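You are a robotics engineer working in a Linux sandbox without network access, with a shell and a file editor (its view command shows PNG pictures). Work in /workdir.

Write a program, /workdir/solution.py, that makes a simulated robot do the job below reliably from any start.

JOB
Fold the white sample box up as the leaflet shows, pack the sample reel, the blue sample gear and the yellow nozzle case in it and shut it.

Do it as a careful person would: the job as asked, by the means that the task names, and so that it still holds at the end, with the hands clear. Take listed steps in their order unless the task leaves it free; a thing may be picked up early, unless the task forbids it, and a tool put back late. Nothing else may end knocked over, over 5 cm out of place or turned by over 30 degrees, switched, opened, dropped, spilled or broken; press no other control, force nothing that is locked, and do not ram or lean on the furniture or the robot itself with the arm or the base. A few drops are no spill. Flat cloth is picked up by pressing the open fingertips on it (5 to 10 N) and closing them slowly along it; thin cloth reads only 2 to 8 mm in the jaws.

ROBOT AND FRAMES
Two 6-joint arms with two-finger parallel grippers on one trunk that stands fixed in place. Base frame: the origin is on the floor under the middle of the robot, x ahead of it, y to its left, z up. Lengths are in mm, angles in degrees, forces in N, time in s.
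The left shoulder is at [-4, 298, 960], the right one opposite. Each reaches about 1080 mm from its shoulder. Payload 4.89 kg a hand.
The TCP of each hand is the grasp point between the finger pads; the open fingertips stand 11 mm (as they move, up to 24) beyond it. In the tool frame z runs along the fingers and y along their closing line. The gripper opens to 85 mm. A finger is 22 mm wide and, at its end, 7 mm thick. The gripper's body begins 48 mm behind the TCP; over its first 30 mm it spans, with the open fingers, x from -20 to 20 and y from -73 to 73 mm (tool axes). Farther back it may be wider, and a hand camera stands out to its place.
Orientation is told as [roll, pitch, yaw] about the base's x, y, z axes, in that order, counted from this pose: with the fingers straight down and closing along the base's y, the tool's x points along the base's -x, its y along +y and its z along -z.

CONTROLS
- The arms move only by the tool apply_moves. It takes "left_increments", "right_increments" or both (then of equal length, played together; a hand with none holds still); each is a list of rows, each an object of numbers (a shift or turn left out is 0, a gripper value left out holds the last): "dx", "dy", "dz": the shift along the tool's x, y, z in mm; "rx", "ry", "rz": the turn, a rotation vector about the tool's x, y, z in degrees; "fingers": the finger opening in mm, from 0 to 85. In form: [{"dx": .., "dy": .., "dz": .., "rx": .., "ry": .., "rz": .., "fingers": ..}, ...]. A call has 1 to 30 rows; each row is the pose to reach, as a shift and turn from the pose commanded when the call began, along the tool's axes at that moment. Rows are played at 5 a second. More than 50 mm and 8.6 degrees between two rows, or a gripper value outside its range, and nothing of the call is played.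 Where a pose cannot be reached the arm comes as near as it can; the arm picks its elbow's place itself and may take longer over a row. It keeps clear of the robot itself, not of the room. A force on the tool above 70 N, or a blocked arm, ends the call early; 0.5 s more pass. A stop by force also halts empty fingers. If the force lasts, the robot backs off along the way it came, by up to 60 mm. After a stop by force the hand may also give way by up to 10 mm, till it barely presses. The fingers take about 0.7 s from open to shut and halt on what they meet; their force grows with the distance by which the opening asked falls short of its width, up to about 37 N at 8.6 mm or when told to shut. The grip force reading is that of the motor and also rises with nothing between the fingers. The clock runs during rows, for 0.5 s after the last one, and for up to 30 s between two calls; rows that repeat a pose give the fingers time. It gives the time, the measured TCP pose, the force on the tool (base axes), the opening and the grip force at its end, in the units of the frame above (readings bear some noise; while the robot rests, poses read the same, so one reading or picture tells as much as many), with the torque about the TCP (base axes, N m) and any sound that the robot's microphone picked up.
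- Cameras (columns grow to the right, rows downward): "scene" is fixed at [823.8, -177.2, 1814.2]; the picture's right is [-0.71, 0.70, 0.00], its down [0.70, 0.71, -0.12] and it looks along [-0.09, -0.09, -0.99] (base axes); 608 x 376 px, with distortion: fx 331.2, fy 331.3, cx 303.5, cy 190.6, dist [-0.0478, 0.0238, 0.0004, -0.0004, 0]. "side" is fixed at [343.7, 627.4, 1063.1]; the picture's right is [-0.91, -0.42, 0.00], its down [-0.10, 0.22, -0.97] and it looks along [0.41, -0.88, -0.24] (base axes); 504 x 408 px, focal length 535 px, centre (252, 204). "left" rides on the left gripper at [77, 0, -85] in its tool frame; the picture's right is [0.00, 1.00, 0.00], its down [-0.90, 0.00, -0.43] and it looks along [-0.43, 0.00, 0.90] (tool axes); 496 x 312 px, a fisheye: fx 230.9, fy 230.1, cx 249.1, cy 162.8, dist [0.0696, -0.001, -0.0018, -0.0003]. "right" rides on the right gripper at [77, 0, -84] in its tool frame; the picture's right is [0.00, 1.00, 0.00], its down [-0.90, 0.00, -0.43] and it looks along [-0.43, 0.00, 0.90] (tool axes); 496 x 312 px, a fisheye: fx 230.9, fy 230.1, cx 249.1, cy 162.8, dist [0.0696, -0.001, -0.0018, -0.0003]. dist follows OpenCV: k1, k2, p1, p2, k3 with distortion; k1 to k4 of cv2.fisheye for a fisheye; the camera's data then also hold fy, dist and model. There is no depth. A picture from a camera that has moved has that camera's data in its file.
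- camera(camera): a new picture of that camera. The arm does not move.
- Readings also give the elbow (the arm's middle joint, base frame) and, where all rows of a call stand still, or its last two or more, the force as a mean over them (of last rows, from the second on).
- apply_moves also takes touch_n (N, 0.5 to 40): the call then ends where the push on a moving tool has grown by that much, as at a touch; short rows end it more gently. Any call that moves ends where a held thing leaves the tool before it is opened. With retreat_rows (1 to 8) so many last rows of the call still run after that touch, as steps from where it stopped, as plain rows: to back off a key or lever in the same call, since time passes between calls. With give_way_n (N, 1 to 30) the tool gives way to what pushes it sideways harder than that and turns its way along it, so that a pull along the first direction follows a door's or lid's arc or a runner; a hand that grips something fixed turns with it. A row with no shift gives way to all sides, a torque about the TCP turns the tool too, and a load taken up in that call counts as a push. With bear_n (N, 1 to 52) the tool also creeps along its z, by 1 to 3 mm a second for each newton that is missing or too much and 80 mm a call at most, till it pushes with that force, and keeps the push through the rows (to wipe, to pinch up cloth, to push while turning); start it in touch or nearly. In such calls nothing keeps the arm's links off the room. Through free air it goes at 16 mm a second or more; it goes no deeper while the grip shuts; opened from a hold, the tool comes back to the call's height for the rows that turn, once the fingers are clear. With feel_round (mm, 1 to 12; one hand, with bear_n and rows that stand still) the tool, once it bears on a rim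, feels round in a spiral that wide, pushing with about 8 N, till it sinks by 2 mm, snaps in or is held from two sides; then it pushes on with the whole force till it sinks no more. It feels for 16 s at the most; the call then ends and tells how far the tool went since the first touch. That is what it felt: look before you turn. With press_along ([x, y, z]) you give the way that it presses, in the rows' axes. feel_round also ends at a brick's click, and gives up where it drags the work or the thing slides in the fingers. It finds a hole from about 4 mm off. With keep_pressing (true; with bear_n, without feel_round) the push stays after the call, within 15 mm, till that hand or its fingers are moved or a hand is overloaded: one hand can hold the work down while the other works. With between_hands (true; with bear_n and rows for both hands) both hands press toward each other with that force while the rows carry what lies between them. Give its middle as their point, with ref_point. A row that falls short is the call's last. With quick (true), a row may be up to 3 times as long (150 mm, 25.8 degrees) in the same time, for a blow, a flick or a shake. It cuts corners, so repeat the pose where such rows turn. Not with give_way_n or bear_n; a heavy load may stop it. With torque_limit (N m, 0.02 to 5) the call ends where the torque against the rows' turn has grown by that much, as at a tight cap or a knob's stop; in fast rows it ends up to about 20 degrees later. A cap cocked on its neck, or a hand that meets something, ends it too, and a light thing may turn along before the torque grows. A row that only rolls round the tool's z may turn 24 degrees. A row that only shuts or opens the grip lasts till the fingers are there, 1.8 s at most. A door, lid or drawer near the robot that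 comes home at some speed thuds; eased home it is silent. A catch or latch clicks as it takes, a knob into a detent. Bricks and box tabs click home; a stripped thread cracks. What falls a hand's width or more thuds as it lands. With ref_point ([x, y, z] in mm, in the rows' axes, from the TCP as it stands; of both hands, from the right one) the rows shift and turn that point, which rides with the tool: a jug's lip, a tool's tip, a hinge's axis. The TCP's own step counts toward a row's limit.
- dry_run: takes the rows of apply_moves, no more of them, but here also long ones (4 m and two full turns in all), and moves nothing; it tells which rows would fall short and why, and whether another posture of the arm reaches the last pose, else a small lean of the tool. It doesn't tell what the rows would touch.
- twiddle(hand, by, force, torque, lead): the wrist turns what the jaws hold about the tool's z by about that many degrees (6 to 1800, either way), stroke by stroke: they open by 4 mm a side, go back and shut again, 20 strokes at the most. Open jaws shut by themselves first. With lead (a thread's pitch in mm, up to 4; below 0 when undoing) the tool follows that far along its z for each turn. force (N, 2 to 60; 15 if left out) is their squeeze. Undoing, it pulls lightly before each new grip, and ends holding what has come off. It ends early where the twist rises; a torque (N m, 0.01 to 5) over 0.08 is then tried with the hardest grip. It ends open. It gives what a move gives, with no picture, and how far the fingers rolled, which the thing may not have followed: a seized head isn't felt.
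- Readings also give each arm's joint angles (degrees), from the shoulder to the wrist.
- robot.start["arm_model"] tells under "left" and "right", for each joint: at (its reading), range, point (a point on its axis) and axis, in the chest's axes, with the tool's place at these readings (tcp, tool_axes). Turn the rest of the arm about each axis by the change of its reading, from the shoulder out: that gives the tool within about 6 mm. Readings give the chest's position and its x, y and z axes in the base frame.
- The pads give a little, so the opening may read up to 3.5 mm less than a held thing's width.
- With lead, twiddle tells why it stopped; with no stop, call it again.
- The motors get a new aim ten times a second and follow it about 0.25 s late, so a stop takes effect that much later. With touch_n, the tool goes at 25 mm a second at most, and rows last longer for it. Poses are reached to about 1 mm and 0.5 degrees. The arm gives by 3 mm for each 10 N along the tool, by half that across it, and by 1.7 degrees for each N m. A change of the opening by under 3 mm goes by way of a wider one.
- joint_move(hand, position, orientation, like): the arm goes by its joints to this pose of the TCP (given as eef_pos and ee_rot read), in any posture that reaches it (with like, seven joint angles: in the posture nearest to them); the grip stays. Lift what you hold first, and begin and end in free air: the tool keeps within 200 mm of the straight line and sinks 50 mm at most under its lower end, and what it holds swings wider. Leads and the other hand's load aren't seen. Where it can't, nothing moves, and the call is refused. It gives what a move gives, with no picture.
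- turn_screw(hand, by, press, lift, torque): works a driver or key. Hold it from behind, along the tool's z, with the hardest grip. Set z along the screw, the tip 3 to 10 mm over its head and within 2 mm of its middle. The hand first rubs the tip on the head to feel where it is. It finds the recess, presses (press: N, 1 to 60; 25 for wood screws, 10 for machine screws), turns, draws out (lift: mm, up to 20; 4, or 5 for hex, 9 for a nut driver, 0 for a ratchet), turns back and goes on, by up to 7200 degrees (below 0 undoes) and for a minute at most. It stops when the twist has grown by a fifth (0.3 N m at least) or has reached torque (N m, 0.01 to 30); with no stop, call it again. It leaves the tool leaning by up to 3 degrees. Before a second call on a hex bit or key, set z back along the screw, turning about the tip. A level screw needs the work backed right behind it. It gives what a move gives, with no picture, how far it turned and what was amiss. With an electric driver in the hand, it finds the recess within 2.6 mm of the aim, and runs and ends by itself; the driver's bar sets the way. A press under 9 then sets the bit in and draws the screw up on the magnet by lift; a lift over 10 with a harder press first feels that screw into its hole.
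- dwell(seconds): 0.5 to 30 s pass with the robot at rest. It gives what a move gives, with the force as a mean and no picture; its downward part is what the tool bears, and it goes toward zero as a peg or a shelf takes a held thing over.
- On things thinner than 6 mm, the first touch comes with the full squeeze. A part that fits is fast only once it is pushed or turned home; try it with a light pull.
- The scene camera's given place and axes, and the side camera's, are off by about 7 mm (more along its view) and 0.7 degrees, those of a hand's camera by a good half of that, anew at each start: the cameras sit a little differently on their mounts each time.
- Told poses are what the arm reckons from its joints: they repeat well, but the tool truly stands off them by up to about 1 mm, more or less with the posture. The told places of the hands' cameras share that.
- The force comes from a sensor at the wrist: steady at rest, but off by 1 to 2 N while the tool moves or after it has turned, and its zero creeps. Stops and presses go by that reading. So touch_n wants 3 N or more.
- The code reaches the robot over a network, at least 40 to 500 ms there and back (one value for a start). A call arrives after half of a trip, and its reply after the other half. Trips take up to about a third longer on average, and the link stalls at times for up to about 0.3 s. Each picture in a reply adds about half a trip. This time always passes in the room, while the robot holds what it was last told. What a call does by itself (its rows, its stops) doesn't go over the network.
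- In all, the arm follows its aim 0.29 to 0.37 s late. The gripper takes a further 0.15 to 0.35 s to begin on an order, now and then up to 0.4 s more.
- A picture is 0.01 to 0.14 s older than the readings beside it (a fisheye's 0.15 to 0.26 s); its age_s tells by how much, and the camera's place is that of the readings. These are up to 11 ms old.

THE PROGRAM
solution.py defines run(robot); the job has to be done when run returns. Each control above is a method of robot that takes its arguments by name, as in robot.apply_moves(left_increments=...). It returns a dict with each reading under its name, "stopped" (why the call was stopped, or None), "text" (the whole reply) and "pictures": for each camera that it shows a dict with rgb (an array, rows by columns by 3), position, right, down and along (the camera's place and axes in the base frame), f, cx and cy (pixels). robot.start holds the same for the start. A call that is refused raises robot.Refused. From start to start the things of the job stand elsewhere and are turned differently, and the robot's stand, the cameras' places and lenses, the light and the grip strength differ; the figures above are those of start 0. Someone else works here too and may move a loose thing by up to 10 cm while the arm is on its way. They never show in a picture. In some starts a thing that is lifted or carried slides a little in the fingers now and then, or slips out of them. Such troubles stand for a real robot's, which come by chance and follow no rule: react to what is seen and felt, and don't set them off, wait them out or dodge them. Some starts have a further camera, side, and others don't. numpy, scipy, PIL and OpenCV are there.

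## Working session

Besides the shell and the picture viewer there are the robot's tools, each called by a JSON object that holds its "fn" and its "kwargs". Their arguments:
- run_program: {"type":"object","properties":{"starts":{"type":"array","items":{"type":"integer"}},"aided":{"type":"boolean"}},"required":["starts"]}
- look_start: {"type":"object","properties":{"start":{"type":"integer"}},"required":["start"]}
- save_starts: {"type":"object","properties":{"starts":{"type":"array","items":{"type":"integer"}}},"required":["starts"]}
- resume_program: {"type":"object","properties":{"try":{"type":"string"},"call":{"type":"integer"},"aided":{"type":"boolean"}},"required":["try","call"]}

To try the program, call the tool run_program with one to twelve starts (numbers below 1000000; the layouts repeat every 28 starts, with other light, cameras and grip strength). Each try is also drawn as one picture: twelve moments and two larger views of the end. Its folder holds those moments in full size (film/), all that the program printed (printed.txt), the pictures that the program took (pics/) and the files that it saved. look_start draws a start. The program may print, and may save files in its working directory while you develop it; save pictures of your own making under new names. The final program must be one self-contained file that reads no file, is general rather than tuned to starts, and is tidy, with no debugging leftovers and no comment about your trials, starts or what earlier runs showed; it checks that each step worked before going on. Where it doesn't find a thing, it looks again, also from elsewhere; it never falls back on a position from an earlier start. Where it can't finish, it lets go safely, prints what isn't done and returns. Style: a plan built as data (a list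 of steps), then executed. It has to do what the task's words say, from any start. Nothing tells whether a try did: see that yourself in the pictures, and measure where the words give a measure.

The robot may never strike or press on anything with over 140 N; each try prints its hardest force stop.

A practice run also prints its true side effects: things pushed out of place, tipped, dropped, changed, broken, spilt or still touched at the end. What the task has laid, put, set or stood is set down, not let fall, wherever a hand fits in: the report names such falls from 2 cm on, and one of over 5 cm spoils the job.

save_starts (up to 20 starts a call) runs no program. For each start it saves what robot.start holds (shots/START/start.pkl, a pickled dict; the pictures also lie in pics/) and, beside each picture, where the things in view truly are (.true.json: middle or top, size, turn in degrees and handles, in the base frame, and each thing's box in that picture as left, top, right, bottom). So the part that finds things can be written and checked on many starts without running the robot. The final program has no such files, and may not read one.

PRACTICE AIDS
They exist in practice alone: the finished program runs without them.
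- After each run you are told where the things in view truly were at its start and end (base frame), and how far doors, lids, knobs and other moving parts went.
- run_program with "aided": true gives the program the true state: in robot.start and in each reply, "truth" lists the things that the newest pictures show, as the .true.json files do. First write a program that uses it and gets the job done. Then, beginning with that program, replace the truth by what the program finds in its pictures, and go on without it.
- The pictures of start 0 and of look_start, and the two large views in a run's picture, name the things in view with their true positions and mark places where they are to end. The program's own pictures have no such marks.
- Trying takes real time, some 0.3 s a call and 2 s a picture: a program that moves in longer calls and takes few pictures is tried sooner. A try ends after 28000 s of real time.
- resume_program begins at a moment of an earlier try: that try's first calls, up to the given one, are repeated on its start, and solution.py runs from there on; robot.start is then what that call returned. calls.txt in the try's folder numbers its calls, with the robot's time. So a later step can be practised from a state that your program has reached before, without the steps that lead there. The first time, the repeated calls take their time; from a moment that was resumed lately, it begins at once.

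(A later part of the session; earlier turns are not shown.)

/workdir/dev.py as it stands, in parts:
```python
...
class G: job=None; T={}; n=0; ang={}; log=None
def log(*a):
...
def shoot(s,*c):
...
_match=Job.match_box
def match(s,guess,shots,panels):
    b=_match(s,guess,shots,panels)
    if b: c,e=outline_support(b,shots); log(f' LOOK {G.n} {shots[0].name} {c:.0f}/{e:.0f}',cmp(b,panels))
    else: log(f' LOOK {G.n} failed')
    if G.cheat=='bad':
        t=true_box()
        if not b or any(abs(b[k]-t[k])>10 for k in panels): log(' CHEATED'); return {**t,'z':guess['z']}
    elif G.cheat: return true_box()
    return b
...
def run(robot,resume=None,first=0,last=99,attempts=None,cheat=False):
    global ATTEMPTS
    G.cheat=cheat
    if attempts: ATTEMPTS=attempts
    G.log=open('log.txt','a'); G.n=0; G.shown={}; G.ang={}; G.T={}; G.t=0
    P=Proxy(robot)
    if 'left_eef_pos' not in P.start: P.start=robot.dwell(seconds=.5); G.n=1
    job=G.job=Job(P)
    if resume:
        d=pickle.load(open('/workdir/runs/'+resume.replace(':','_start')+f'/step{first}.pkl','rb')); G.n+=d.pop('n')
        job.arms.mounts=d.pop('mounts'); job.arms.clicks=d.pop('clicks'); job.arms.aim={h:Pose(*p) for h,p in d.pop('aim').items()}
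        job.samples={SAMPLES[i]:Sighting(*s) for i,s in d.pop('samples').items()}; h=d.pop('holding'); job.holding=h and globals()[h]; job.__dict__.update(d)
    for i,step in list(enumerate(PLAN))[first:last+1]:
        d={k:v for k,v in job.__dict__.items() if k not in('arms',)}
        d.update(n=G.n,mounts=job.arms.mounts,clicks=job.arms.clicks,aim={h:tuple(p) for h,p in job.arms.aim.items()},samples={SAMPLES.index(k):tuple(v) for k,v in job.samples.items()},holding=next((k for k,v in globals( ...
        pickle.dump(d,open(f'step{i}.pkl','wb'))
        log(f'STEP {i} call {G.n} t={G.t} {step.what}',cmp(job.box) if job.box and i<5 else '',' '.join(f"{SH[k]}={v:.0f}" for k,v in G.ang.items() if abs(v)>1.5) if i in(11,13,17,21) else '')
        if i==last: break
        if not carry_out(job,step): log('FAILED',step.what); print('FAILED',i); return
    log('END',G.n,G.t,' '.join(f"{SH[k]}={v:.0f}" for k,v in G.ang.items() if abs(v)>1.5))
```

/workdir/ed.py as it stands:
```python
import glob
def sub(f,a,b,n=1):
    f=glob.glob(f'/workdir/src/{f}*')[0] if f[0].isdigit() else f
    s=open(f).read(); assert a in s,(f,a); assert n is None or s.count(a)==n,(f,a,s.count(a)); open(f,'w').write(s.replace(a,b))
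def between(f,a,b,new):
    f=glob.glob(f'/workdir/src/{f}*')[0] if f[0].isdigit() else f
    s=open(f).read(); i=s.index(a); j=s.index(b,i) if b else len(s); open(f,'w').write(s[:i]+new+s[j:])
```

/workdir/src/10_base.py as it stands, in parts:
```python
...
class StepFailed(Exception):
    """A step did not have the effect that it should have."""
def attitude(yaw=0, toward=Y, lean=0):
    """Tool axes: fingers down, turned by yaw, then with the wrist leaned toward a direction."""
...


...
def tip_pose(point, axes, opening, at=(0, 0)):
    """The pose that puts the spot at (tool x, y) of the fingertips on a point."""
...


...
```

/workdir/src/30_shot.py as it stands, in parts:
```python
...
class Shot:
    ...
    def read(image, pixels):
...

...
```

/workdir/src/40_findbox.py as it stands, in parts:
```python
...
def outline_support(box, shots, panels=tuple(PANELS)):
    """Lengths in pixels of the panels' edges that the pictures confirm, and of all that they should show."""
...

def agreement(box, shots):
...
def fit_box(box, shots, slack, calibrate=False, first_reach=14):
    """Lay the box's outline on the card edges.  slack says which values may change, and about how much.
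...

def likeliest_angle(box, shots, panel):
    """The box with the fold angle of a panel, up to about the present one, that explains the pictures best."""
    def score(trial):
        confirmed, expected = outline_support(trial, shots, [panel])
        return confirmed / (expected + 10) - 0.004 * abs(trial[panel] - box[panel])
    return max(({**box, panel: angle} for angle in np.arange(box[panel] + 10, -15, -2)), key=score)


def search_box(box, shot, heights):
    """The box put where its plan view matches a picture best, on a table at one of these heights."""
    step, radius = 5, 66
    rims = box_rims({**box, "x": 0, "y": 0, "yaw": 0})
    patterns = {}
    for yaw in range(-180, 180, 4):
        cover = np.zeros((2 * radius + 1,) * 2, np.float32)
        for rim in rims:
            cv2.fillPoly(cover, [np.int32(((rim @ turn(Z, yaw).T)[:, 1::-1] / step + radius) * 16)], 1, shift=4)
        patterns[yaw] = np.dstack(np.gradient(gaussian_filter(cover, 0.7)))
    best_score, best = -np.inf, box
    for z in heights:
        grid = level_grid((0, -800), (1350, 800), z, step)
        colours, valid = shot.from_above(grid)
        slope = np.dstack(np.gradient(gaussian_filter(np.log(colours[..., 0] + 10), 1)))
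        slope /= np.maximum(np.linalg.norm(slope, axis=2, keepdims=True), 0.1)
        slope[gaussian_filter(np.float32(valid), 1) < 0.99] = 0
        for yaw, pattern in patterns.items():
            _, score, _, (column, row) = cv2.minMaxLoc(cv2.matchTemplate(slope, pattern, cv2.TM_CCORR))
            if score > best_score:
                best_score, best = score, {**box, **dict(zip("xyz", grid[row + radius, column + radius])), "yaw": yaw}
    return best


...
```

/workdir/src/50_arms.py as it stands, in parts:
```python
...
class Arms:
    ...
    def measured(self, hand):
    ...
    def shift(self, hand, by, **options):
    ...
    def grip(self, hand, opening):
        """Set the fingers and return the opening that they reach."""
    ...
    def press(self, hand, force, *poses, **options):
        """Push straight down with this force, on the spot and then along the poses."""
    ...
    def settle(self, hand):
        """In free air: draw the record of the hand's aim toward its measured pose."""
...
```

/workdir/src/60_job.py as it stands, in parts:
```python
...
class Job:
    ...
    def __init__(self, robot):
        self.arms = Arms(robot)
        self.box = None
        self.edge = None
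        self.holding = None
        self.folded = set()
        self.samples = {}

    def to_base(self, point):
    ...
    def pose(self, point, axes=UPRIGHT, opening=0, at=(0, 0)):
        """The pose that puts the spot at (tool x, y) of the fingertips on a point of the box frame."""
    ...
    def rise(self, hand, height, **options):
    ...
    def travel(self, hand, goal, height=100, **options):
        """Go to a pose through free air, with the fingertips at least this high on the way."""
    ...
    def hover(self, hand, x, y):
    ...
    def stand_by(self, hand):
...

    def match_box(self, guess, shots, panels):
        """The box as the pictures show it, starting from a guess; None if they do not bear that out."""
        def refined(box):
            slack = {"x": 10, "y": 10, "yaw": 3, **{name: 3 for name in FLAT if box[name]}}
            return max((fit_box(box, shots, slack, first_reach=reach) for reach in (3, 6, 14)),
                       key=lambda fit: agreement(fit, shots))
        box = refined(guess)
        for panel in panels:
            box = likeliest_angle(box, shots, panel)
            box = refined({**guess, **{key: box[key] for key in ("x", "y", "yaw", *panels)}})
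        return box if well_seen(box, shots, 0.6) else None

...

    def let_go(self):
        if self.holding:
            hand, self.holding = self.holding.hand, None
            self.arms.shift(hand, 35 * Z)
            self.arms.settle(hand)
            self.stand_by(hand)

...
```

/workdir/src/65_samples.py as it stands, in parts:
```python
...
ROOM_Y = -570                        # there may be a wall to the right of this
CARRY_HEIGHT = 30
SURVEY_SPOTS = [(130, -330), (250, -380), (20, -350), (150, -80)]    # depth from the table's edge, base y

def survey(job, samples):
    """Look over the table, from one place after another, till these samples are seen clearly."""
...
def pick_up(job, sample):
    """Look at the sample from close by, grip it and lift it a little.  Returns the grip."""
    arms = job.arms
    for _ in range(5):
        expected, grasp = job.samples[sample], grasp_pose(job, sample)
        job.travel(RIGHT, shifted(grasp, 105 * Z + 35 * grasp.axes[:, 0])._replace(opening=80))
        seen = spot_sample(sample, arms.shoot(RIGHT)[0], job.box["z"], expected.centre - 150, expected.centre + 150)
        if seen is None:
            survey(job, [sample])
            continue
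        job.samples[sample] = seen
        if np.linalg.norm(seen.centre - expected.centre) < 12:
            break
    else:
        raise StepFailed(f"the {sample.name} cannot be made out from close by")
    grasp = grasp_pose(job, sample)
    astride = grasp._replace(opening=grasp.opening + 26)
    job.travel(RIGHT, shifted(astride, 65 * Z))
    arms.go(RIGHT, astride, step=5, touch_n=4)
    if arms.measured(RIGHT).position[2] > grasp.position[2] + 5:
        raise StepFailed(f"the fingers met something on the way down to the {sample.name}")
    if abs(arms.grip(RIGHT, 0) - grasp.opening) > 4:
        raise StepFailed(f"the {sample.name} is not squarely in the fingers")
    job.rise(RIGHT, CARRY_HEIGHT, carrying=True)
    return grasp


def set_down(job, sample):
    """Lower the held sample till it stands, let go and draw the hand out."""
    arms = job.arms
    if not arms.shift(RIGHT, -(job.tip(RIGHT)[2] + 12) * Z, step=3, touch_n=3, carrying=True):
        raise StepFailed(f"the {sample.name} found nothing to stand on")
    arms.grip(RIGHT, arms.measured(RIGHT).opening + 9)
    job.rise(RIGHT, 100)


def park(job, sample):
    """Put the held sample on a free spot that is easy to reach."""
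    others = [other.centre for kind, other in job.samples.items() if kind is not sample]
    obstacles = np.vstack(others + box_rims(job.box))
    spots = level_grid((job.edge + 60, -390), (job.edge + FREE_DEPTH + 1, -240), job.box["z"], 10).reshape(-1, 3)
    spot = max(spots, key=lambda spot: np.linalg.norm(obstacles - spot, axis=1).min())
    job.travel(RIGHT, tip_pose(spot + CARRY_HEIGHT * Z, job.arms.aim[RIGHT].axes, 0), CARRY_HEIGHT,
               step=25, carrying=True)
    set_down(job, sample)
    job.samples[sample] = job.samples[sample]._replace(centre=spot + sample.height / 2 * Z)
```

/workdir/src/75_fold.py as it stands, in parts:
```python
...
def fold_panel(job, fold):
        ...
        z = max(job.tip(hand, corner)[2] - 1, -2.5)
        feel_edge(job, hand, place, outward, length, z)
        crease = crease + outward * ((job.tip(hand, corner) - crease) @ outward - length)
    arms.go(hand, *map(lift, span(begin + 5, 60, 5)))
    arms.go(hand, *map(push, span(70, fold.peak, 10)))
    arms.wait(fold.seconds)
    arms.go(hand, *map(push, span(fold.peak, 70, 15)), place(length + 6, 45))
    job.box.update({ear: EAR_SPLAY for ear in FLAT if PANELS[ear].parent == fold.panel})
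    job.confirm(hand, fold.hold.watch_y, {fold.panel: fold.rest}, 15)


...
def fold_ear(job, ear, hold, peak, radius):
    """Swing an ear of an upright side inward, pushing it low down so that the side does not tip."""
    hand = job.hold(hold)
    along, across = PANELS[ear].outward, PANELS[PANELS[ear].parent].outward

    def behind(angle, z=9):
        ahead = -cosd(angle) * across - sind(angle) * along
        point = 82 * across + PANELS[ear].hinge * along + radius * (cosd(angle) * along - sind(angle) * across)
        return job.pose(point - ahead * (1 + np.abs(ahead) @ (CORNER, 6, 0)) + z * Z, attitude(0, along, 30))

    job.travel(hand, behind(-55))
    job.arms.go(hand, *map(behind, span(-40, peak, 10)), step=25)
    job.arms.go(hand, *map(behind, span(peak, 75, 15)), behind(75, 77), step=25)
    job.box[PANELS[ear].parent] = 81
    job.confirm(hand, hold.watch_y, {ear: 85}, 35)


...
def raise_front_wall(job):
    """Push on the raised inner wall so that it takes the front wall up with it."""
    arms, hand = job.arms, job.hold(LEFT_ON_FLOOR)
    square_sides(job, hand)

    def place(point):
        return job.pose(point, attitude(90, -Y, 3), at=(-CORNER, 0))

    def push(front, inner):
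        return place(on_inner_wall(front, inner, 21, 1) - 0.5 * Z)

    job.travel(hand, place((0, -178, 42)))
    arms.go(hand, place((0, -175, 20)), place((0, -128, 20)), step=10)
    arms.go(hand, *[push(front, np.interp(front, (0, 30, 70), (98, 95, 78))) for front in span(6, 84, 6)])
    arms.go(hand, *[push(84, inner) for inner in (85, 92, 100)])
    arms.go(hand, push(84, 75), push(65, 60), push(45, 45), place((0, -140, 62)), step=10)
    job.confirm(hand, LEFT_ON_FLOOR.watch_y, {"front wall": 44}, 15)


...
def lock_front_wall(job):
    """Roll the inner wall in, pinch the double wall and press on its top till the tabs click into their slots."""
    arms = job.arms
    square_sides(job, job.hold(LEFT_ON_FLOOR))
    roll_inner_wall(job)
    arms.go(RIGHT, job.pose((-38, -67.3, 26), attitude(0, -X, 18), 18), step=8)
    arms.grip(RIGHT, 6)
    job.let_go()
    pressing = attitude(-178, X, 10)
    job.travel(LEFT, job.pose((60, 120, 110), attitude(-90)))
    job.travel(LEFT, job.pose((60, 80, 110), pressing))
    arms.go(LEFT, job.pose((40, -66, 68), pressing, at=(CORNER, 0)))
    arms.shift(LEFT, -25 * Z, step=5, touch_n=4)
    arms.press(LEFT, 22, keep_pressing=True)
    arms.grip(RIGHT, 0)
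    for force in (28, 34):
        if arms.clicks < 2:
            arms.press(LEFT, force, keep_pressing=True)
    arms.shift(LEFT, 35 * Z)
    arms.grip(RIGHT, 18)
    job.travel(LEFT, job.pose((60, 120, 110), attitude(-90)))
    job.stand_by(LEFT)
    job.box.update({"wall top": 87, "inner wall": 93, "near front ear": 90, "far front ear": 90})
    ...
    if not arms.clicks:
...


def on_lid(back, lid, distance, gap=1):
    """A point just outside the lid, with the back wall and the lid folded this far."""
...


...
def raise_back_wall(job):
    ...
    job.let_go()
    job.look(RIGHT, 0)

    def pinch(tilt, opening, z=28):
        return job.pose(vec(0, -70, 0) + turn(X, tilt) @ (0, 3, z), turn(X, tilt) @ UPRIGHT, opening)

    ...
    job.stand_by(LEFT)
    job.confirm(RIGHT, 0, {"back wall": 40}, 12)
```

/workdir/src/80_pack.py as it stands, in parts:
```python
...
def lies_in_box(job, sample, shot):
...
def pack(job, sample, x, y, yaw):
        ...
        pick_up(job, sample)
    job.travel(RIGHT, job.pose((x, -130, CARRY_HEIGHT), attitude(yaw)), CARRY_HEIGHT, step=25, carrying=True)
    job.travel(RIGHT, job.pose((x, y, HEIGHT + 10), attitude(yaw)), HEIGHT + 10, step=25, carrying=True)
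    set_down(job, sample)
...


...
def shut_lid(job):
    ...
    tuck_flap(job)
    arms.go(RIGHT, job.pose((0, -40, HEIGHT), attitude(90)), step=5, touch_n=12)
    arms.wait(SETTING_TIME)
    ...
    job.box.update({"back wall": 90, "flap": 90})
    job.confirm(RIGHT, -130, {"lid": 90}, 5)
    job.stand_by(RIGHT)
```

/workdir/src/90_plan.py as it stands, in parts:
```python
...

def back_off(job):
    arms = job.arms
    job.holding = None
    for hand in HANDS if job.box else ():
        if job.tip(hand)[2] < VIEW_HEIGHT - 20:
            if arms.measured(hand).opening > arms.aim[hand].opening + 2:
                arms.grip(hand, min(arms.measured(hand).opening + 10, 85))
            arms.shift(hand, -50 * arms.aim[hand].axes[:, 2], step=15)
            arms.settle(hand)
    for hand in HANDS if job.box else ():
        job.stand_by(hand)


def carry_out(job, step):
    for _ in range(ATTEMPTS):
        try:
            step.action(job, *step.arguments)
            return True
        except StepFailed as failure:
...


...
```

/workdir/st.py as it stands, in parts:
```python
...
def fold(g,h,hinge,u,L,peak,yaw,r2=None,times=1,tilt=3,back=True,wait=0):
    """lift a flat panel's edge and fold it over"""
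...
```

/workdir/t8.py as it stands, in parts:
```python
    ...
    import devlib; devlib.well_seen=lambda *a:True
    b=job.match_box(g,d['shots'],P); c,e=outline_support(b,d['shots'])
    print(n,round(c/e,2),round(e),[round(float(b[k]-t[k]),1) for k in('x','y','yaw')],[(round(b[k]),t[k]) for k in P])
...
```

```bash
cd /workdir; W=120 ./lg 036:17 12 12 | sed -n '6,14p'; awk '/^STEP 11/,/\[199/' runs/036_start12/log.txt | tail -16 | cut -c1-140; grep -B1 CHEATED runs/036*/log.txt | grep LOOK | cut -c1-140; ./sv 036:17 n 1 321 325 347 036:12@190
```

```text
 [206] rise<travel R[105.4,-40.2,100.5]F[0.1,0.6,-1.1]w0.0 | LF=87
 [208] roll_inner_wall:133<lock_front_wall:148 R[0.0,-75.8,61.0]F[0.6,-0.6,-0.1]w38.0 | LS=89 RS=89 LF=90 FW=89 WT=4 IW=
 [209] roll_inner_wall:138<lock_front_wall:148 R[0.0,-73.6,56.2]F[-0.8,-0.1,2.2]w38.0 | WT=6 IW=72
 [210] roll_inner_wall:138<lock_front_wall:148 R[0.3,-72.9,52.4]F[1.9,1.0,3.5]w38.0 | WT=9 IW=83
 [211] roll_inner_wall:138<lock_front_wall:148 R[0.4,-70.0,47.3]F[2.1,0.3,2.8]w38.0 | RF=90 WT=12 IW=96
 [212] roll_inner_wall:138<lock_front_wall:148 R[-0.0,-69.5,42.2]F[1.3,-0.2,3.4]w38.0 | IW=109
 [213] roll_inner_wall:138<lock_front_wall:148 R[0.4,-70.3,38.8]F[0.0,0.5,3.0]w38.0 | IW=119
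 [214] roll_inner_wall:138<lock_front_wall:148 R[0.2,-56.2,34.5]F[-0.1,-0.8,1.6]w30.8 | WT=8
 [215] roll_inner_wall:138<lock_front_wall:148 R[0.1,-57.5,27.8]F[0.6,1.4,1.4]w26.5 | IW=132
 [185] raise_front_wall:115 R[0.4,-65.8,59.5]F[1.7,4.7,5.3]w0.0 | IW=82
 [186] raise_front_wall:116 R[0.2,-151.7,61.5]F[2.2,5.1,-1.8]w0.0 | LF=86 RF=85 FW=44 WT=2 IW=46
. [187] rise<travel R[-0.3,-151.6,100.4]F[2.5,5.2,-2.1]w0.0 |
. [188] travel<hover R[15.0,-135.0,195.4]F[-0.9,-0.4,-0.8]w0.0 |
. [189] wait<shoot |
 LOOK 190 right 713/882 err x-1.9 y+1.8 z-1.2 yaw-0.3 FW=49(44)
STEP 12 call 190 t=373.4 lock the front wall  
. [191] travel<square_sides:89 R[-111.0,-40.3,37.9]F[-0.3,0.2,-0.7]w0.0 |
 [192] square_sides:90<lock_front_wall:147 R[-90.4,-40.3,37.9]F[0.0,0.0,-0.1]w0.0 | LS=91 LF=89 stopped in row 9 (right hand): TOUCH; the co
 [193] square_sides:91<lock_front_wall:147 R[-106.2,-40.2,74.9]F[-0.9,0.1,0.3]w0.0 |
. [194] travel<square_sides:89 R[111.7,-40.3,37.4]F[0.8,-1.0,0.2]w0.0 |
 [195] square_sides:90<lock_front_wall:147 R[93.9,-40.0,37.8]F[2.4,1.3,0.4]w0.0 | RS=92 RF=89 stopped in row 9 (right hand): TOUCH; the com
 [196] square_sides:91<lock_front_wall:147 R[105.8,-40.1,74.5]F[-1.0,1.3,0.2]w0.0 |
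. [197] rise<travel R[106.0,-39.7,99.7]F[-0.6,0.7,0.1]w0.0 |
. [198] travel<roll_inner_wall:132 R[-0.3,-168.5,52.6]F[-0.2,0.7,-0.1]w38.1 |
 [199] roll_inner_wall:133<lock_front_wall:148 R[0.2,-76.0,60.5]F[-0.4,-0.9,1.1]w38.1 | RS=89 FW=90 WT=4 IW=59
runs/036_start12/log.txt- LOOK 233 failed
runs/036_start12/log.txt- LOOK 236 failed
runs/036_start12/log.txt- LOOK 239 failed
runs/036_start17/log.txt- LOOK 199 right 708/911 err x+0.2 y-0.5 z-0.2 yaw-0.0 FW=57(45)
```

View /workdir/v/a.png

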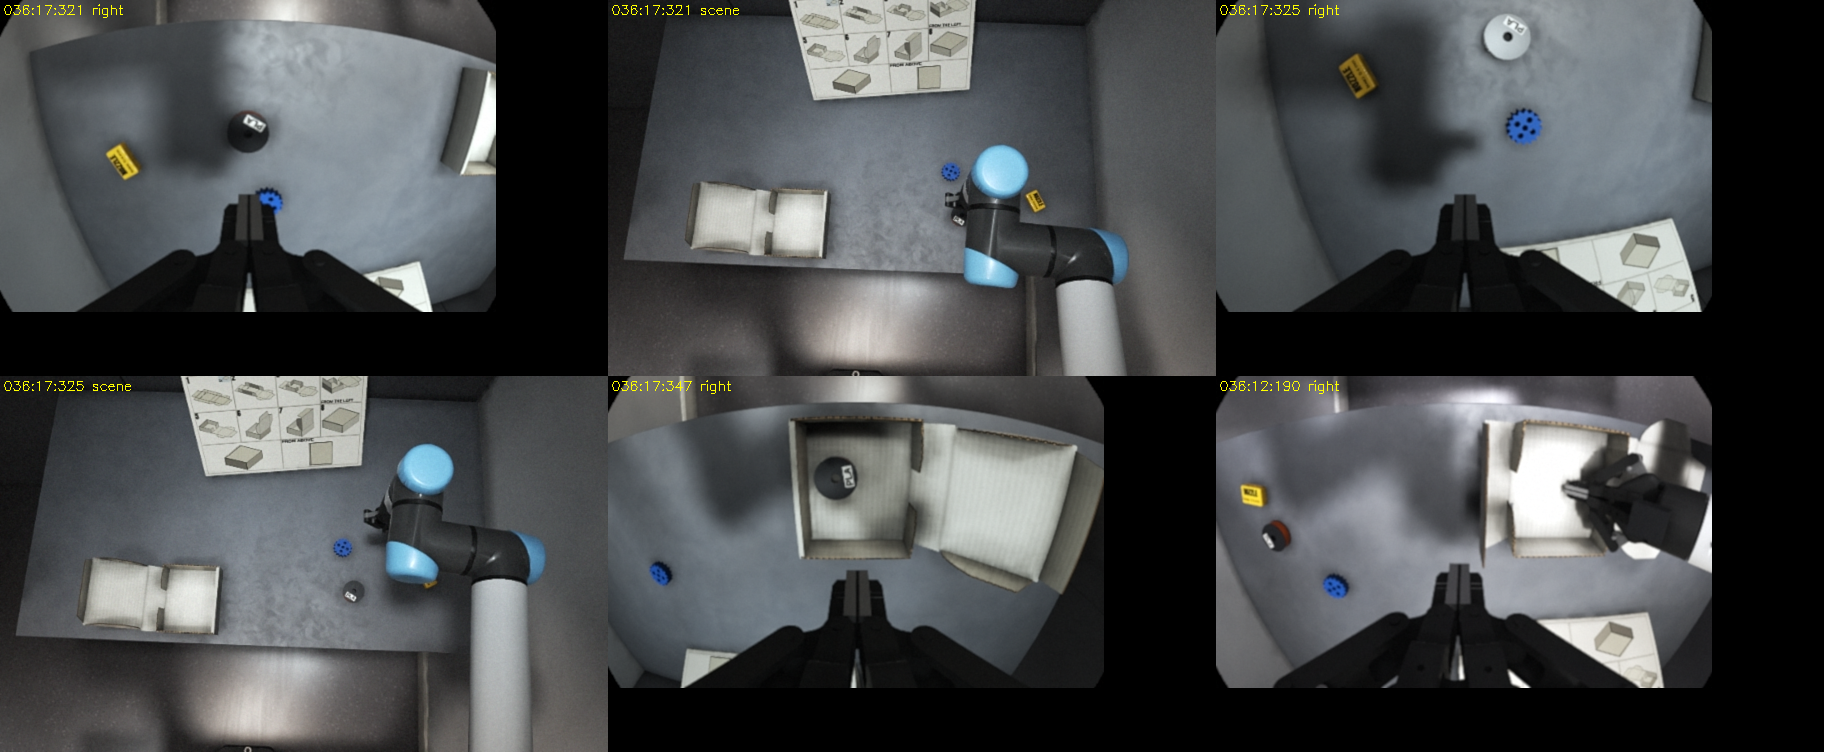

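```bash
cd /workdir
python - <<'E'
from ed import *
between('75','    arms.grip(RIGHT, 6)','    job.let_go()','    arms.grip(RIGHT, 8)\n')
between('75','    arms.press(LEFT, 22','def on_lid','''    for force in (20, 24, 28, 32):
        if arms.clicks < 2:
            arms.press(LEFT, force, keep_pressing=True)
            arms.grip(RIGHT, 0)
            arms.grip(RIGHT, 8)
    arms.shift(LEFT, 16 * Z)
    arms.grip(RIGHT, 30)
    job.rise(RIGHT, 100)
    job.travel(LEFT, job.pose((60, 120, 110), attitude(-90)))
    job.stand_by(LEFT)
    if not arms.clicks:
        raise StepFailed("the tabs did not click into their slots")
    job.box.update({"wall top": 87, "inner wall": 93, "near front ear": 90, "far front ear": 90})
    job.confirm(RIGHT, 0, "front wall", 90, 12)


''')
between('60','    def match_box','    def let_go','''    def match_box(self, guess, shots, panel):
        """The box as the pictures show it, starting from a guess; None if they do not bear that out."""
        def refined(box):
            slack = {"x": 10, "y": 10, "yaw": 3, **{name: 3 for name in FLAT if box[name]}}
            fit = max((fit_box(box, shots, slack, first_reach=reach) for reach in (3, 6, 14)),
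                      key=lambda fit: agreement(fit, shots))
            return fit, {**guess, **{key: fit[key] for key in ("x", "y", "yaw", panel) if key}}
        fit, box = refined(guess)
        if panel:
            fit, box = refined({**box, panel: likeliest_angle(fit, shots, panel)})
        return box if well_seen(fit, shots, 0.6) else None

    def look(self, hand, y, panel=None):
        """Measure from above where the box lies and how far a panel is folded.  Returns the picture."""
        for _ in range(3):
            viewpoint = self.to_base(y * Y)
            self.hover(hand, min(viewpoint[0] + 15, self.edge + FREE_DEPTH), viewpoint[1])
            shots = self.arms.shoot(hand)
            box = self.match_box(self.box, shots, panel)
            for shot in [] if box else self.arms.shoot("scene") + shots:
                guess = fit_box(search_box(self.box, shot, [self.box["z"]]), [shot], {"x": 20, "y": 20, "yaw": 5})
                box = box or self.match_box(guess, shots, panel)
            if box is None:
                break
            self.box.update(box)
            if np.linalg.norm(self.to_base(y * Y) - viewpoint) < 25:
                return shots[0]
        raise StepFailed("the box does not look as it should")

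    def confirm(self, hand, y, panel, angle, tolerance):
        """Check by sight that a panel is folded to about this angle."""
        self.box[panel] = angle
        self.look(hand, y, panel)
        if self.box[panel] < angle - tolerance:
            raise StepFailed(f"the {panel} stands at {self.box[panel]:.0f} degrees instead of about {angle}")

''')
between('40','def likeliest_angle','\n\ndef search_box','''def likeliest_angle(box, shots, panel):
    """The fold angle of a panel, up to about the present one, that explains the pictures best."""
    moving = [panel]
    for name in FLAT:
        moving += [name] * (PANELS[name].parent in moving)

    def score(angle):
        confirmed, expected = outline_support({**box, panel: angle}, shots, moving)
        return confirmed / (expected + 10) - 0.004 * abs(angle - box[panel])
    return max(np.arange(box[panel] + 10, -15, -2), key=score)
''')
sub('75','{fold.panel: fold.rest}','fold.panel, fold.rest')
sub('75','{ear: 85}, 35','ear, 85, 25')
sub('75','parent] = 81','parent] = 85')
sub('75','{"front wall": 44}','"front wall", 44')
sub('75','{"back wall": 40}','"back wall", 40')
sub('80','{"lid": 90}','"lid", 90')
sub('80','''    job.look(RIGHT, 0)
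    survey(job, [sample])
''','')
sub('80','''    job.look(RIGHT, 0)
    if not lies_in_box(job, sample, job.arms.shoot(RIGHT)[0]):''','''    if not lies_in_box(job, sample, job.look(RIGHT, 130)):''')
sub('dev.py','''def match(s,guess,shots,panels):
    b=_match(s,guess,shots,panels)
    if b: c,e=outline_support(b,shots);''','''_well=well_seen
def well_seen(b,s,k): G.sup=outline_support(b,s); return _well(b,s,k)
def match(s,guess,shots,panel):
    b=_match(s,guess,shots,panel); panels=[panel] if panel else []
    if b: c,e=G.sup;''')
sub('dev.py',"LOOK {G.n} failed'","LOOK {G.n} failed {G.sup[0]:.0f}/{G.sup[1]:.0f}'")
sub('t8.py',"d['shots'],P)","d['shots'],P and P[0] or None)")
E
./mk "attempts=1,cheat='bad',resume='036:12',first=12"
```

```text
(no output)
```

{"fn": "resume_program", "kwargs": {"try": "036_start12", "call": 190, "aided": true}}

```text
start 12: the program ran to its end; ended at 846 s after 214 calls; force stops 0; side effects: none; picture: runs/037_start12/film.png
truly, at the start (base frame, mm): white sample box middle [642.0, -18.0, 741.0], turned 4.0 degrees; sample reel middle [638.0, -388.0, 749.0], turned 19.0 degrees; white sample box inside top [642.0, -16.0, 742.0], turned 4.0 degrees; blue sample gear middle [738.0, -288.0, 748.0], turned -67.0 degrees; yellow nozzle case middle [559.0, -415.0, 748.0], turned 78.0 degrees; white sample box left back ear middle [529.0, 71.0, 741.0], turned to 0.0 degrees (shut 90.0, open 0.0); white sample box left side middle [534.0, -24.0, 741.0], turned to -0.0 degrees (shut 90.0, open 0.0); white sample box back wall middle [635.0, 78.0, 741.0], turned to -0.0 degrees (shut 90.0, open 0.0); white sample box left lid wing middle [532.0, 168.0, 741.0], turned to 0.0 degrees (shut 90.0, open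 0.0); white sample box lid middle [630.0, 171.0, 741.0], turned to 0.0 degrees (shut 90.0, open 0.0); white sample box left front ear middle [541.0, -121.0, 741.0], turned to -0.0 degrees (shut 90.0, open 0.0); white sample box front wall middle [648.0, -114.0, 741.0], turned to -0.0 degrees (shut 90.0, open 0.0); white sample box right back ear middle [743.0, 85.0, 741.0], turned to 0.0 degrees (shut 90.0, open 0.0); white sample box right side middle [749.0, -11.0, 741.0], turned to -0.0 degrees (shut 90.0, open 0.0); white sample box wall top middle [650.0, -142.0, 741.0], turned to -0.0 degrees (shut 90.0, open 0.0); white sample box right lid wing middle [727.0, 181.0, 741.0], turned to 0.0 degrees (shut 90.0, open 0.0)
truly, at the end (base frame, mm): white sample box middle [565.0, 70.0, 741.0], turned -2.0 degrees; sample reel middle [549.0, 44.0, 751.0], turned -44.0 degrees; white sample box inside top [565.0, 71.0, 742.0], turned -2.0 degrees; blue sample gear middle [551.0, 101.0, 750.0], turned 50.0 degrees; yellow nozzle case middle [603.0, 72.0, 750.0], turned 177.0 degrees; white sample box wall top middle [562.0, 2.0, 794.0], turned to 87.8 degrees (shut 90.0, open 0.0); white sample box front wall middle [562.0, 0.0, 768.0], turned to 89.5 degrees (shut 90.0, open 0.0); white sample box inner wall middle [562.0, 5.0, 768.0], turned to 91.5 degrees (shut 90.0, open 0.0); white sample box lid flap middle [562.0, 8.0, 769.0], turned to 88.7 degrees (shut 90.0, open 0.0); white sample box right front ear middle [614.0, 0.0, 768.0], turned to 89.6 degrees (shut 90.0, open 0.0); white sample box left front ear middle [510.0, 4.0, 767.0], turned to 89.6 degrees (shut 90.0, open 0.0); white sample box lid middle [565.0, 74.0, 793.0], turned to 91.5 degrees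 (shut 90.0, open 0.0); white sample box right lid wing middle [640.0, 67.0, 773.0], turned to 95.7 degrees (shut 90.0, open 0.0); white sample box left lid wing middle [489.0, 73.0, 773.0], turned to 94.6 degrees (shut 90.0, open 0.0); white sample box right side middle [646.0, 66.0, 768.0], turned to 89.3 degrees (shut 90.0, open 0.0); white sample box left side middle [484.0, 73.0, 768.0], turned to 90.0 degrees (shut 90.0, open 0.0)
truly, parts that move: white sample box left back ear turns from 90 (shut) to 0 (open) degrees: 0 at the start, -33.6 to 172 on the way, 89.6 at the end; white sample box left side turns from 90 (shut) to 0 (open) degrees: -0 at the start, -0 to 151.3 on the way, 90 at the end; white sample box back wall turns from 90 (shut) to 0 (open) degrees: -0 at the start, -2.4 to 90.5 on the way, 89.7 at the end; white sample box left lid wing turns from 90 (shut) to 0 (open) degrees: 0 at the start, 0 to 158.6 on the way, 94.6 at the end; white sample box lid turns from 90 (shut) to 0 (open) degrees: 0 at the start, -1.2 to 91.5 on the way, 91.5 at the end; white sample box left front ear turns from 90 (shut) to 0 (open) degrees: -0 at the start, -33.7 to 165.2 on the way, 89.6 at the end; white sample box front wall turns from 90 (shut) to 0 (open) degrees: -0 at the start, -0 to 90.5 on the way, 89.5 at the end; white sample box right back ear turns from 90 (shut) to 0 (open) degrees: 0 at the start, -30.6 to 162.4 on the way, 89.6 at the end
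Could not shut the lid: the lid stands at 84 degrees instead of about 90
FAILED 20
```

```bash
cd /workdir; W=150 ./lg 037 12 12 | tail -14;  W=150 ./lg 037 13 19 | grep 'LOOK\|CHEAT\|STEP'; grep SPOT runs/037*/log.txt;  W=170 ./lg 037 20
```

```text
 [215] let_go<lock_front_wall:151 L[-0.7,7.9,31.5]F[0.2,0.6,-0.7]w0.0 | box[561,77,741,0,0]
 [216] rise<travel L[-0.6,8.4,100.4]F[0.2,-0.2,0.0]w0.0 | WT=44
 [218] travel<lock_front_wall:153 L[60.8,120.3,110.0]F[1.8,0.9,0.5]w0.0 | IW=128
 [220] lock_front_wall:155 L[28.8,-66.2,69.8]F[1.2,3.2,1.2]w0.0 |
 [221] lock_front_wall:156 L[29.4,-66.1,60.3]F[-0.3,0.0,1.6]w0.0 | WT=46 stopped in row 5 (left hand): TOUCH; the comm
 [222] press<lock_front_wall:159 L[30.1,-65.5,57.3]F[-1.5,4.0,16.7]w0.0 | WT=73 IW=104 BW=-2 box[562,78,744,0,3]
 [223] grip<lock_front_wall:160 R[-38.3,-67.4,26.8]F[-0.6,-2.3,-0.6]w6.5 | WT=71 IW=109 box[563,77,742,-1,1]
 [224] grip<lock_front_wall:161 R[-38.2,-67.1,26.8]F[0.0,-2.8,-0.7]w8.9 | WT=74 IW=103
 [225] press<lock_front_wall:159 L[30.7,-65.0,56.5]F[-4.1,4.8,22.6]w0.0 |
 [226] grip<lock_front_wall:160 R[-38.1,-67.6,26.8]F[1.2,-1.1,-0.3]w6.8 | IW=106
 [227] grip<lock_front_wall:161 R[-38.5,-67.7,26.5]F[-1.2,-3.7,0.5]w9.2 | WT=91 IW=89 box[563,77,744,-1,2] heard: click, click
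 [228] lock_front_wall:162 L[29.1,-66.2,59.9]F[0.0,-0.3,-0.7]w0.0 | BW=-0 box[564,77,741,-1,0]
 [229] grip<lock_front_wall:163 R[-38.8,-67.2,26.9]F[-0.6,0.2,-0.5]w29.7 |
 LOOK 236 right 998/1210 err x-3.9 y-0.3 z-1.2 yaw-0.6 FW=89(90)
STEP 13 call 236 t=462.5 crease the flap  LS=90 RS=89 LF=90 RF=90 LB=89 RB=84 FW=90 WT=90 IW=89
 LOOK 241 left 612/674 err x-3.0 y-0.8 z-1.2 yaw-0.3 
 LOOK 247 left 566/678 err x-2.7 y-0.7 z-1.2 yaw-0.2 
 LOOK 260 left 538/656 err x-2.8 y-0.8 z-1.2 yaw-0.3 FL=62(61)
STEP 14 call 260 t=515.3 crease the near wing  
 LOOK 274 left 581/747 err x-2.3 y-0.2 z-1.2 yaw-0.3 LW=95(95)
STEP 15 call 274 t=549.5 crease the far wing  
 LOOK 287 left 537/730 err x-1.6 y-1.4 z-1.2 yaw-0.1 RW=99(96)
STEP 16 call 287 t=582.7 raise the back wall  
 LOOK 294 right 999/1229 err x-1.7 y-1.8 z-1.2 yaw+0.0 
 LOOK 311 right 1229/1527 err x-4.0 y-1.7 z-1.2 yaw-0.8 BW=41(40)
STEP 17 call 311 t=641.9 pack the reel  LS=90 RS=89 LF=90 RF=90 LB=89 RB=86 FW=90 WT=88 IW=91 BW=40 LID=2 FL=61 RW=96 LW=95
 LOOK 327 right 1015/1430 err x-4.4 y-0.0 z-1.2 yaw-0.9 
STEP 18 call 327 t=677.1 pack the gear  
 LOOK 343 right 1080/1431 err x-4.6 y-0.4 z-1.2 yaw-0.9 
STEP 19 call 343 t=713.8 pack the nozzle case  
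 LOOK 370 right 1086/1443 err x-4.5 y+0.2 z-1.2 yaw-0.9 
. SPOT 314 reel right ('0.93', [-0.5, 0.0, -1.2], None)
. SPOT 327 reel right ('0.92', [-0.9, -2.6, -1.7], None)
. SPOT 330 gear right ('0.93', [-0.5, -0.5, -1.2], None)
. SPOT 343 gear right ('0.89', [-0.6, -3.0, -1.7], None)
. SPOT 346 nozzle case right ('0.96', [-1.5, -1.5, -0.7], 0.0)
. SPOT 357 nozzle case right ('0.96', [-0.9, 0.0, -0.7], 0.0)
. SPOT 370 nozzle case right ('0.95', [-1.5, -1.5, -1.2], 0.0)
STEP 20 call 370 t=766.4 shut the lid  
 LOOK 373 right 1186/1494 err x-3.4 y-1.7 z-1.2 yaw-0.8 BW=41(40)
 [375] bend_lid_over:31<shut_lid:59 R[0.1,-76.3,36.5]F[2.6,3.7,-2.1]w0.0 |
 [377] bend_lid_over:33<shut_lid:59 L[-0.4,85.2,155.7]F[-0.6,4.1,0.8]w0.0 | LID=7
 [378] bend_lid_over:34<shut_lid:59 L[-0.4,79.2,62.3]F[-1.5,4.8,1.9]w0.0 | RB=90 BW=90 LID=5
 [379] bend_lid_over:35<shut_lid:59 L[0.3,66.0,57.4]F[-1.2,8.1,3.6]w0.0 | LB=91 LID=50 box[565,73,741,-2,0] reel[549,48,751,0,0] gear[551,104,750,0,0] case[603,76,750,177
 [380] press<bend_lid_over:36 L[0.5,65.5,56.7]F[-2.2,6.6,17.7]w0.0 | LID=54
 [381] wait<bend_lid_over:37 L[0.8,65.8,56.5]F[-1.0,6.6,17.4]w0.0 R[0.2,-77.7,36.5]F[3.5,1.5,-2.3]w0.0 |
 [382] bend_lid_over:38<shut_lid:59 R[-0.5,-117.0,36.3]F[2.7,4.1,-2.1]w0.0 | WT=88
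 [383] tuck_flap:50<shut_lid:60 R[-0.3,-83.8,139.0]F[3.1,4.9,-1.3]w0.0 |
 [384] tuck_flap:52<shut_lid:60 R[0.0,-72.7,115.9]F[3.2,4.5,-0.7]w0.0 |
 [385] tuck_flap:52<shut_lid:60 R[-0.4,-72.9,107.8]F[4.1,3.9,-0.4]w0.0 | LID=57 FL=70
 [386] tuck_flap:52<shut_lid:60 R[-0.0,-71.4,99.0]F[2.7,4.0,-0.3]w0.0 | LID=59 FL=83
 [387] tuck_flap:52<shut_lid:60 R[0.2,-69.1,91.8]F[3.0,3.6,-0.7]w0.0 | LID=61 FL=95
 [388] tuck_flap:52<shut_lid:60 R[-0.1,-66.2,85.4]F[2.6,3.1,-0.9]w0.0 | LID=63 FL=106
 [389] tuck_flap:52<shut_lid:60 R[0.0,-63.5,80.6]F[4.4,2.5,-0.4]w0.0 | LID=65 FL=116
 [390] tuck_flap:52<shut_lid:60 R[0.2,-64.7,75.5]F[2.6,2.8,-0.9]w0.0 | LID=67
 [391] tuck_flap:52<shut_lid:60 R[0.4,-68.3,67.4]F[3.2,2.9,-1.2]w0.0 | LID=71 FL=110
 [392] tuck_flap:52<shut_lid:60 R[-0.6,-71.3,58.6]F[3.2,3.0,-0.4]w0.0 | LID=74 FL=106
 [393] tuck_flap:53<shut_lid:60 R[-0.2,-35.3,121.1]F[2.7,4.7,-1.0]w0.0 | FL=99 reel[549,46,751,0,0]
 [394] shut_lid:61 R[0.3,-39.9,52.8]F[-0.5,0.8,1.8]w0.0 | LID=90 FL=90 box[565,71,741,-2,0] case[603,74,750,177,0]
 [395] wait<shut_lid:62 L[1.0,65.4,53.7]F[-1.3,5.2,17.9]w0.0 R[-0.0,-39.9,53.0]F[0.4,0.4,1.1]w0.0 | reel[549,44,751,0,0] gear[552,101,750,0,0]
 [396] shut_lid:63 L[-0.5,64.5,82.5]F[-0.6,4.1,1.5]w0.0 | case[603,72,750,177,0]
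 LOOK 402 right 892/932 err x-0.2 y+7.1 z-1.2 yaw-0.2 LID=84(92)
FAILED shut the lid
```

View /workdir/runs/037_start12/film.png

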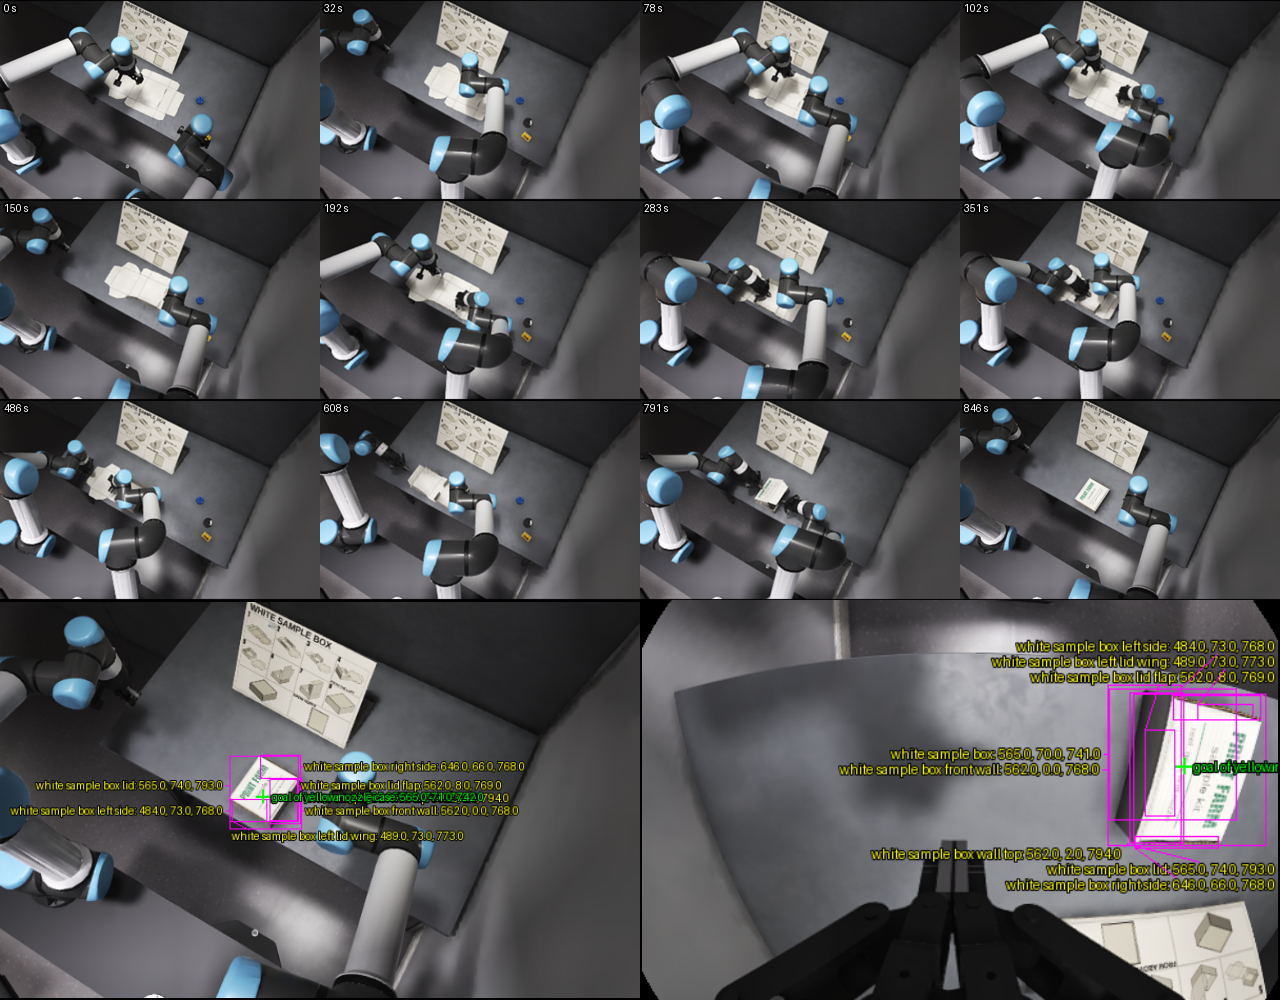

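```bash
cd /workdir; ./sv 037 t 1.5 402 373
```

```text
(no output)
```

View /workdir/v/a.png

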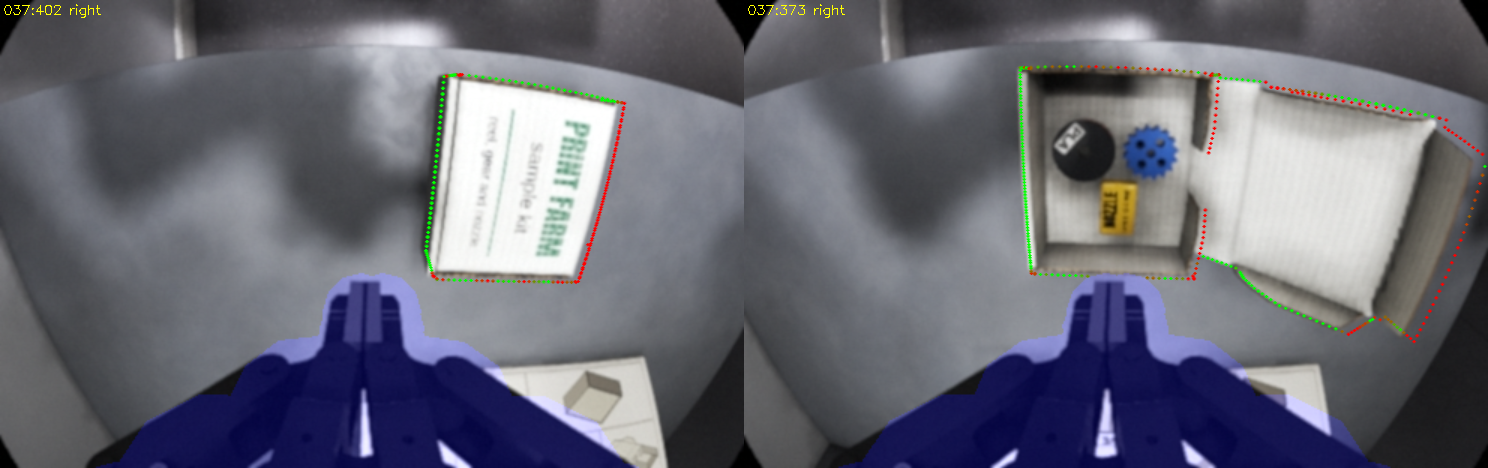

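```bash
cd /workdir; python - <<'E'
from ed import *
sub('60','''for name in FLAT if box[name]}}''','''for name in FLAT if box[name] not in (0, 90)}}''')
between('75','    job.box.update({"wall top": 87','def on_lid','''    job.box.update(dict.fromkeys(LOCKED_PANELS, 90))
    job.look(RIGHT, 0)


''')
sub('75','\nFold = ','LOCKED_PANELS = "near side", "far side", "near front ear", "far front ear", "front wall", "wall top", "inner wall"\n\nFold = ')
sub('80','job.confirm(RIGHT, -130, "lid", 90, 5)','job.confirm(RIGHT, 40, "lid", 90, 10)')
sub('80','(0, -40, HEIGHT)','(0, -40, HEIGHT + 1)')
sub('60','        self.samples = {}','        self.samples = {}\n        self.carried = None')
sub('65','    job.rise(RIGHT, CARRY_HEIGHT, carrying=True)','    job.carried = sample\n    job.rise(RIGHT, CARRY_HEIGHT, carrying=True)')
sub('65','''opening + 9)
''','''opening + 9)
    job.carried = None
''')
sub('65','''    job.travel(RIGHT, tip_pose(spot + CARRY_HEIGHT * Z, job.arms.aim[RIGHT].axes, 0), CARRY_HEIGHT,
''','''    over_box = job.folded and job.tip(RIGHT)[1] > -HALF_DEPTH - 40
    job.travel(RIGHT, tip_pose(spot + CARRY_HEIGHT * Z, job.arms.aim[RIGHT].axes, 0),
               OVER_WALLS if over_box else CARRY_HEIGHT,''')
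sub('65','CARRY_HEIGHT,               step','CARRY_HEIGHT, step')
sub('65','CARRY_HEIGHT = 30','CARRY_HEIGHT = 30\nOVER_WALLS = HEIGHT + 10')
sub('80','HEIGHT + 10','OVER_WALLS',2)
between('90','def back_off','def carry_out','''def back_off(job):
    """Put down what is carried and draw both hands clear of the work."""
    arms = job.arms
    if job.carried and arms.grip(RIGHT, 0) > 10:
        park(job, job.carried)
    job.carried = job.holding = None
    for hand in HANDS:
        if job.tip(hand)[2] < VIEW_HEIGHT - 20:
            if arms.measured(hand).opening > 1:
                arms.grip(hand, min(arms.measured(hand).opening + 15, 85))
            arms.shift(hand, 20 * Z, step=10)
            arms.shift(hand, -40 * arms.aim[hand].axes[:, 2], step=15)
            arms.settle(hand)
    for hand in HANDS:
        job.stand_by(hand)


''')
sub('90','''            back_off(job)
''','''            try:
                if job.box:
                    back_off(job)
            except StepFailed as failure:
                print(f"Could not back off: {failure}")
''')
sub('dev.py',"if k not in('arms',)}","if k not in('arms','carried')}")
E
cat > sm <<'E'
#!/usr/bin/env python3
# sm run : summary per start
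import sys,glob,re
for d in sorted(glob.glob(f'/workdir/runs/{sys.argv[1]}*')):
    L=open(d+'/log.txt').read().split('\n'); print('==',d.split('/')[-1],'|',open(d+'/printed.txt').read().strip().replace('\n',' / ')[:400]); step=0; lo=9; ex=[]
    for l in L:
        if l.startswith('STEP'): step=int(l.split()[1])
        m=re.match(r' LOOK (\d+) \w+ (\d+)/(\d+)(?: err x(\S+) y(\S+) z(\S+) yaw(\S+))?',l)
        if m:
            lo=min(lo,int(m[2])/int(m[3])); a=re.search(r'=(-?\d+)\((-?\d+)\)',l)
            if m[4]: ex.append([float(m[i]) for i in(4,5,6)])
            if int(m[2])/int(m[3])<.68 or m[4] and (max(abs(float(m[4])),abs(float(m[5])))>3 or a and abs(int(a[1])-int(a[2]))>7): print(' ',step,l)
        elif re.search('failed|CHEAT|leant|reach|force stop|blocked|thud|heard|leaflet.*leaflet',l) or ('stopped' in l and 'TOUCH' not in l and not(step==12 and 'held' in l)): print(' ',step,re.sub(r'F\[.*?\]','',l)[:200])
        elif l.startswith('END'): print(' ',l)
    import numpy as np
    print('  minshare %.2f'%lo,'median err',np.median(ex,0) if ex else '')
E
chmod +x sm; ./mk ""
```

```text
(no output)
```

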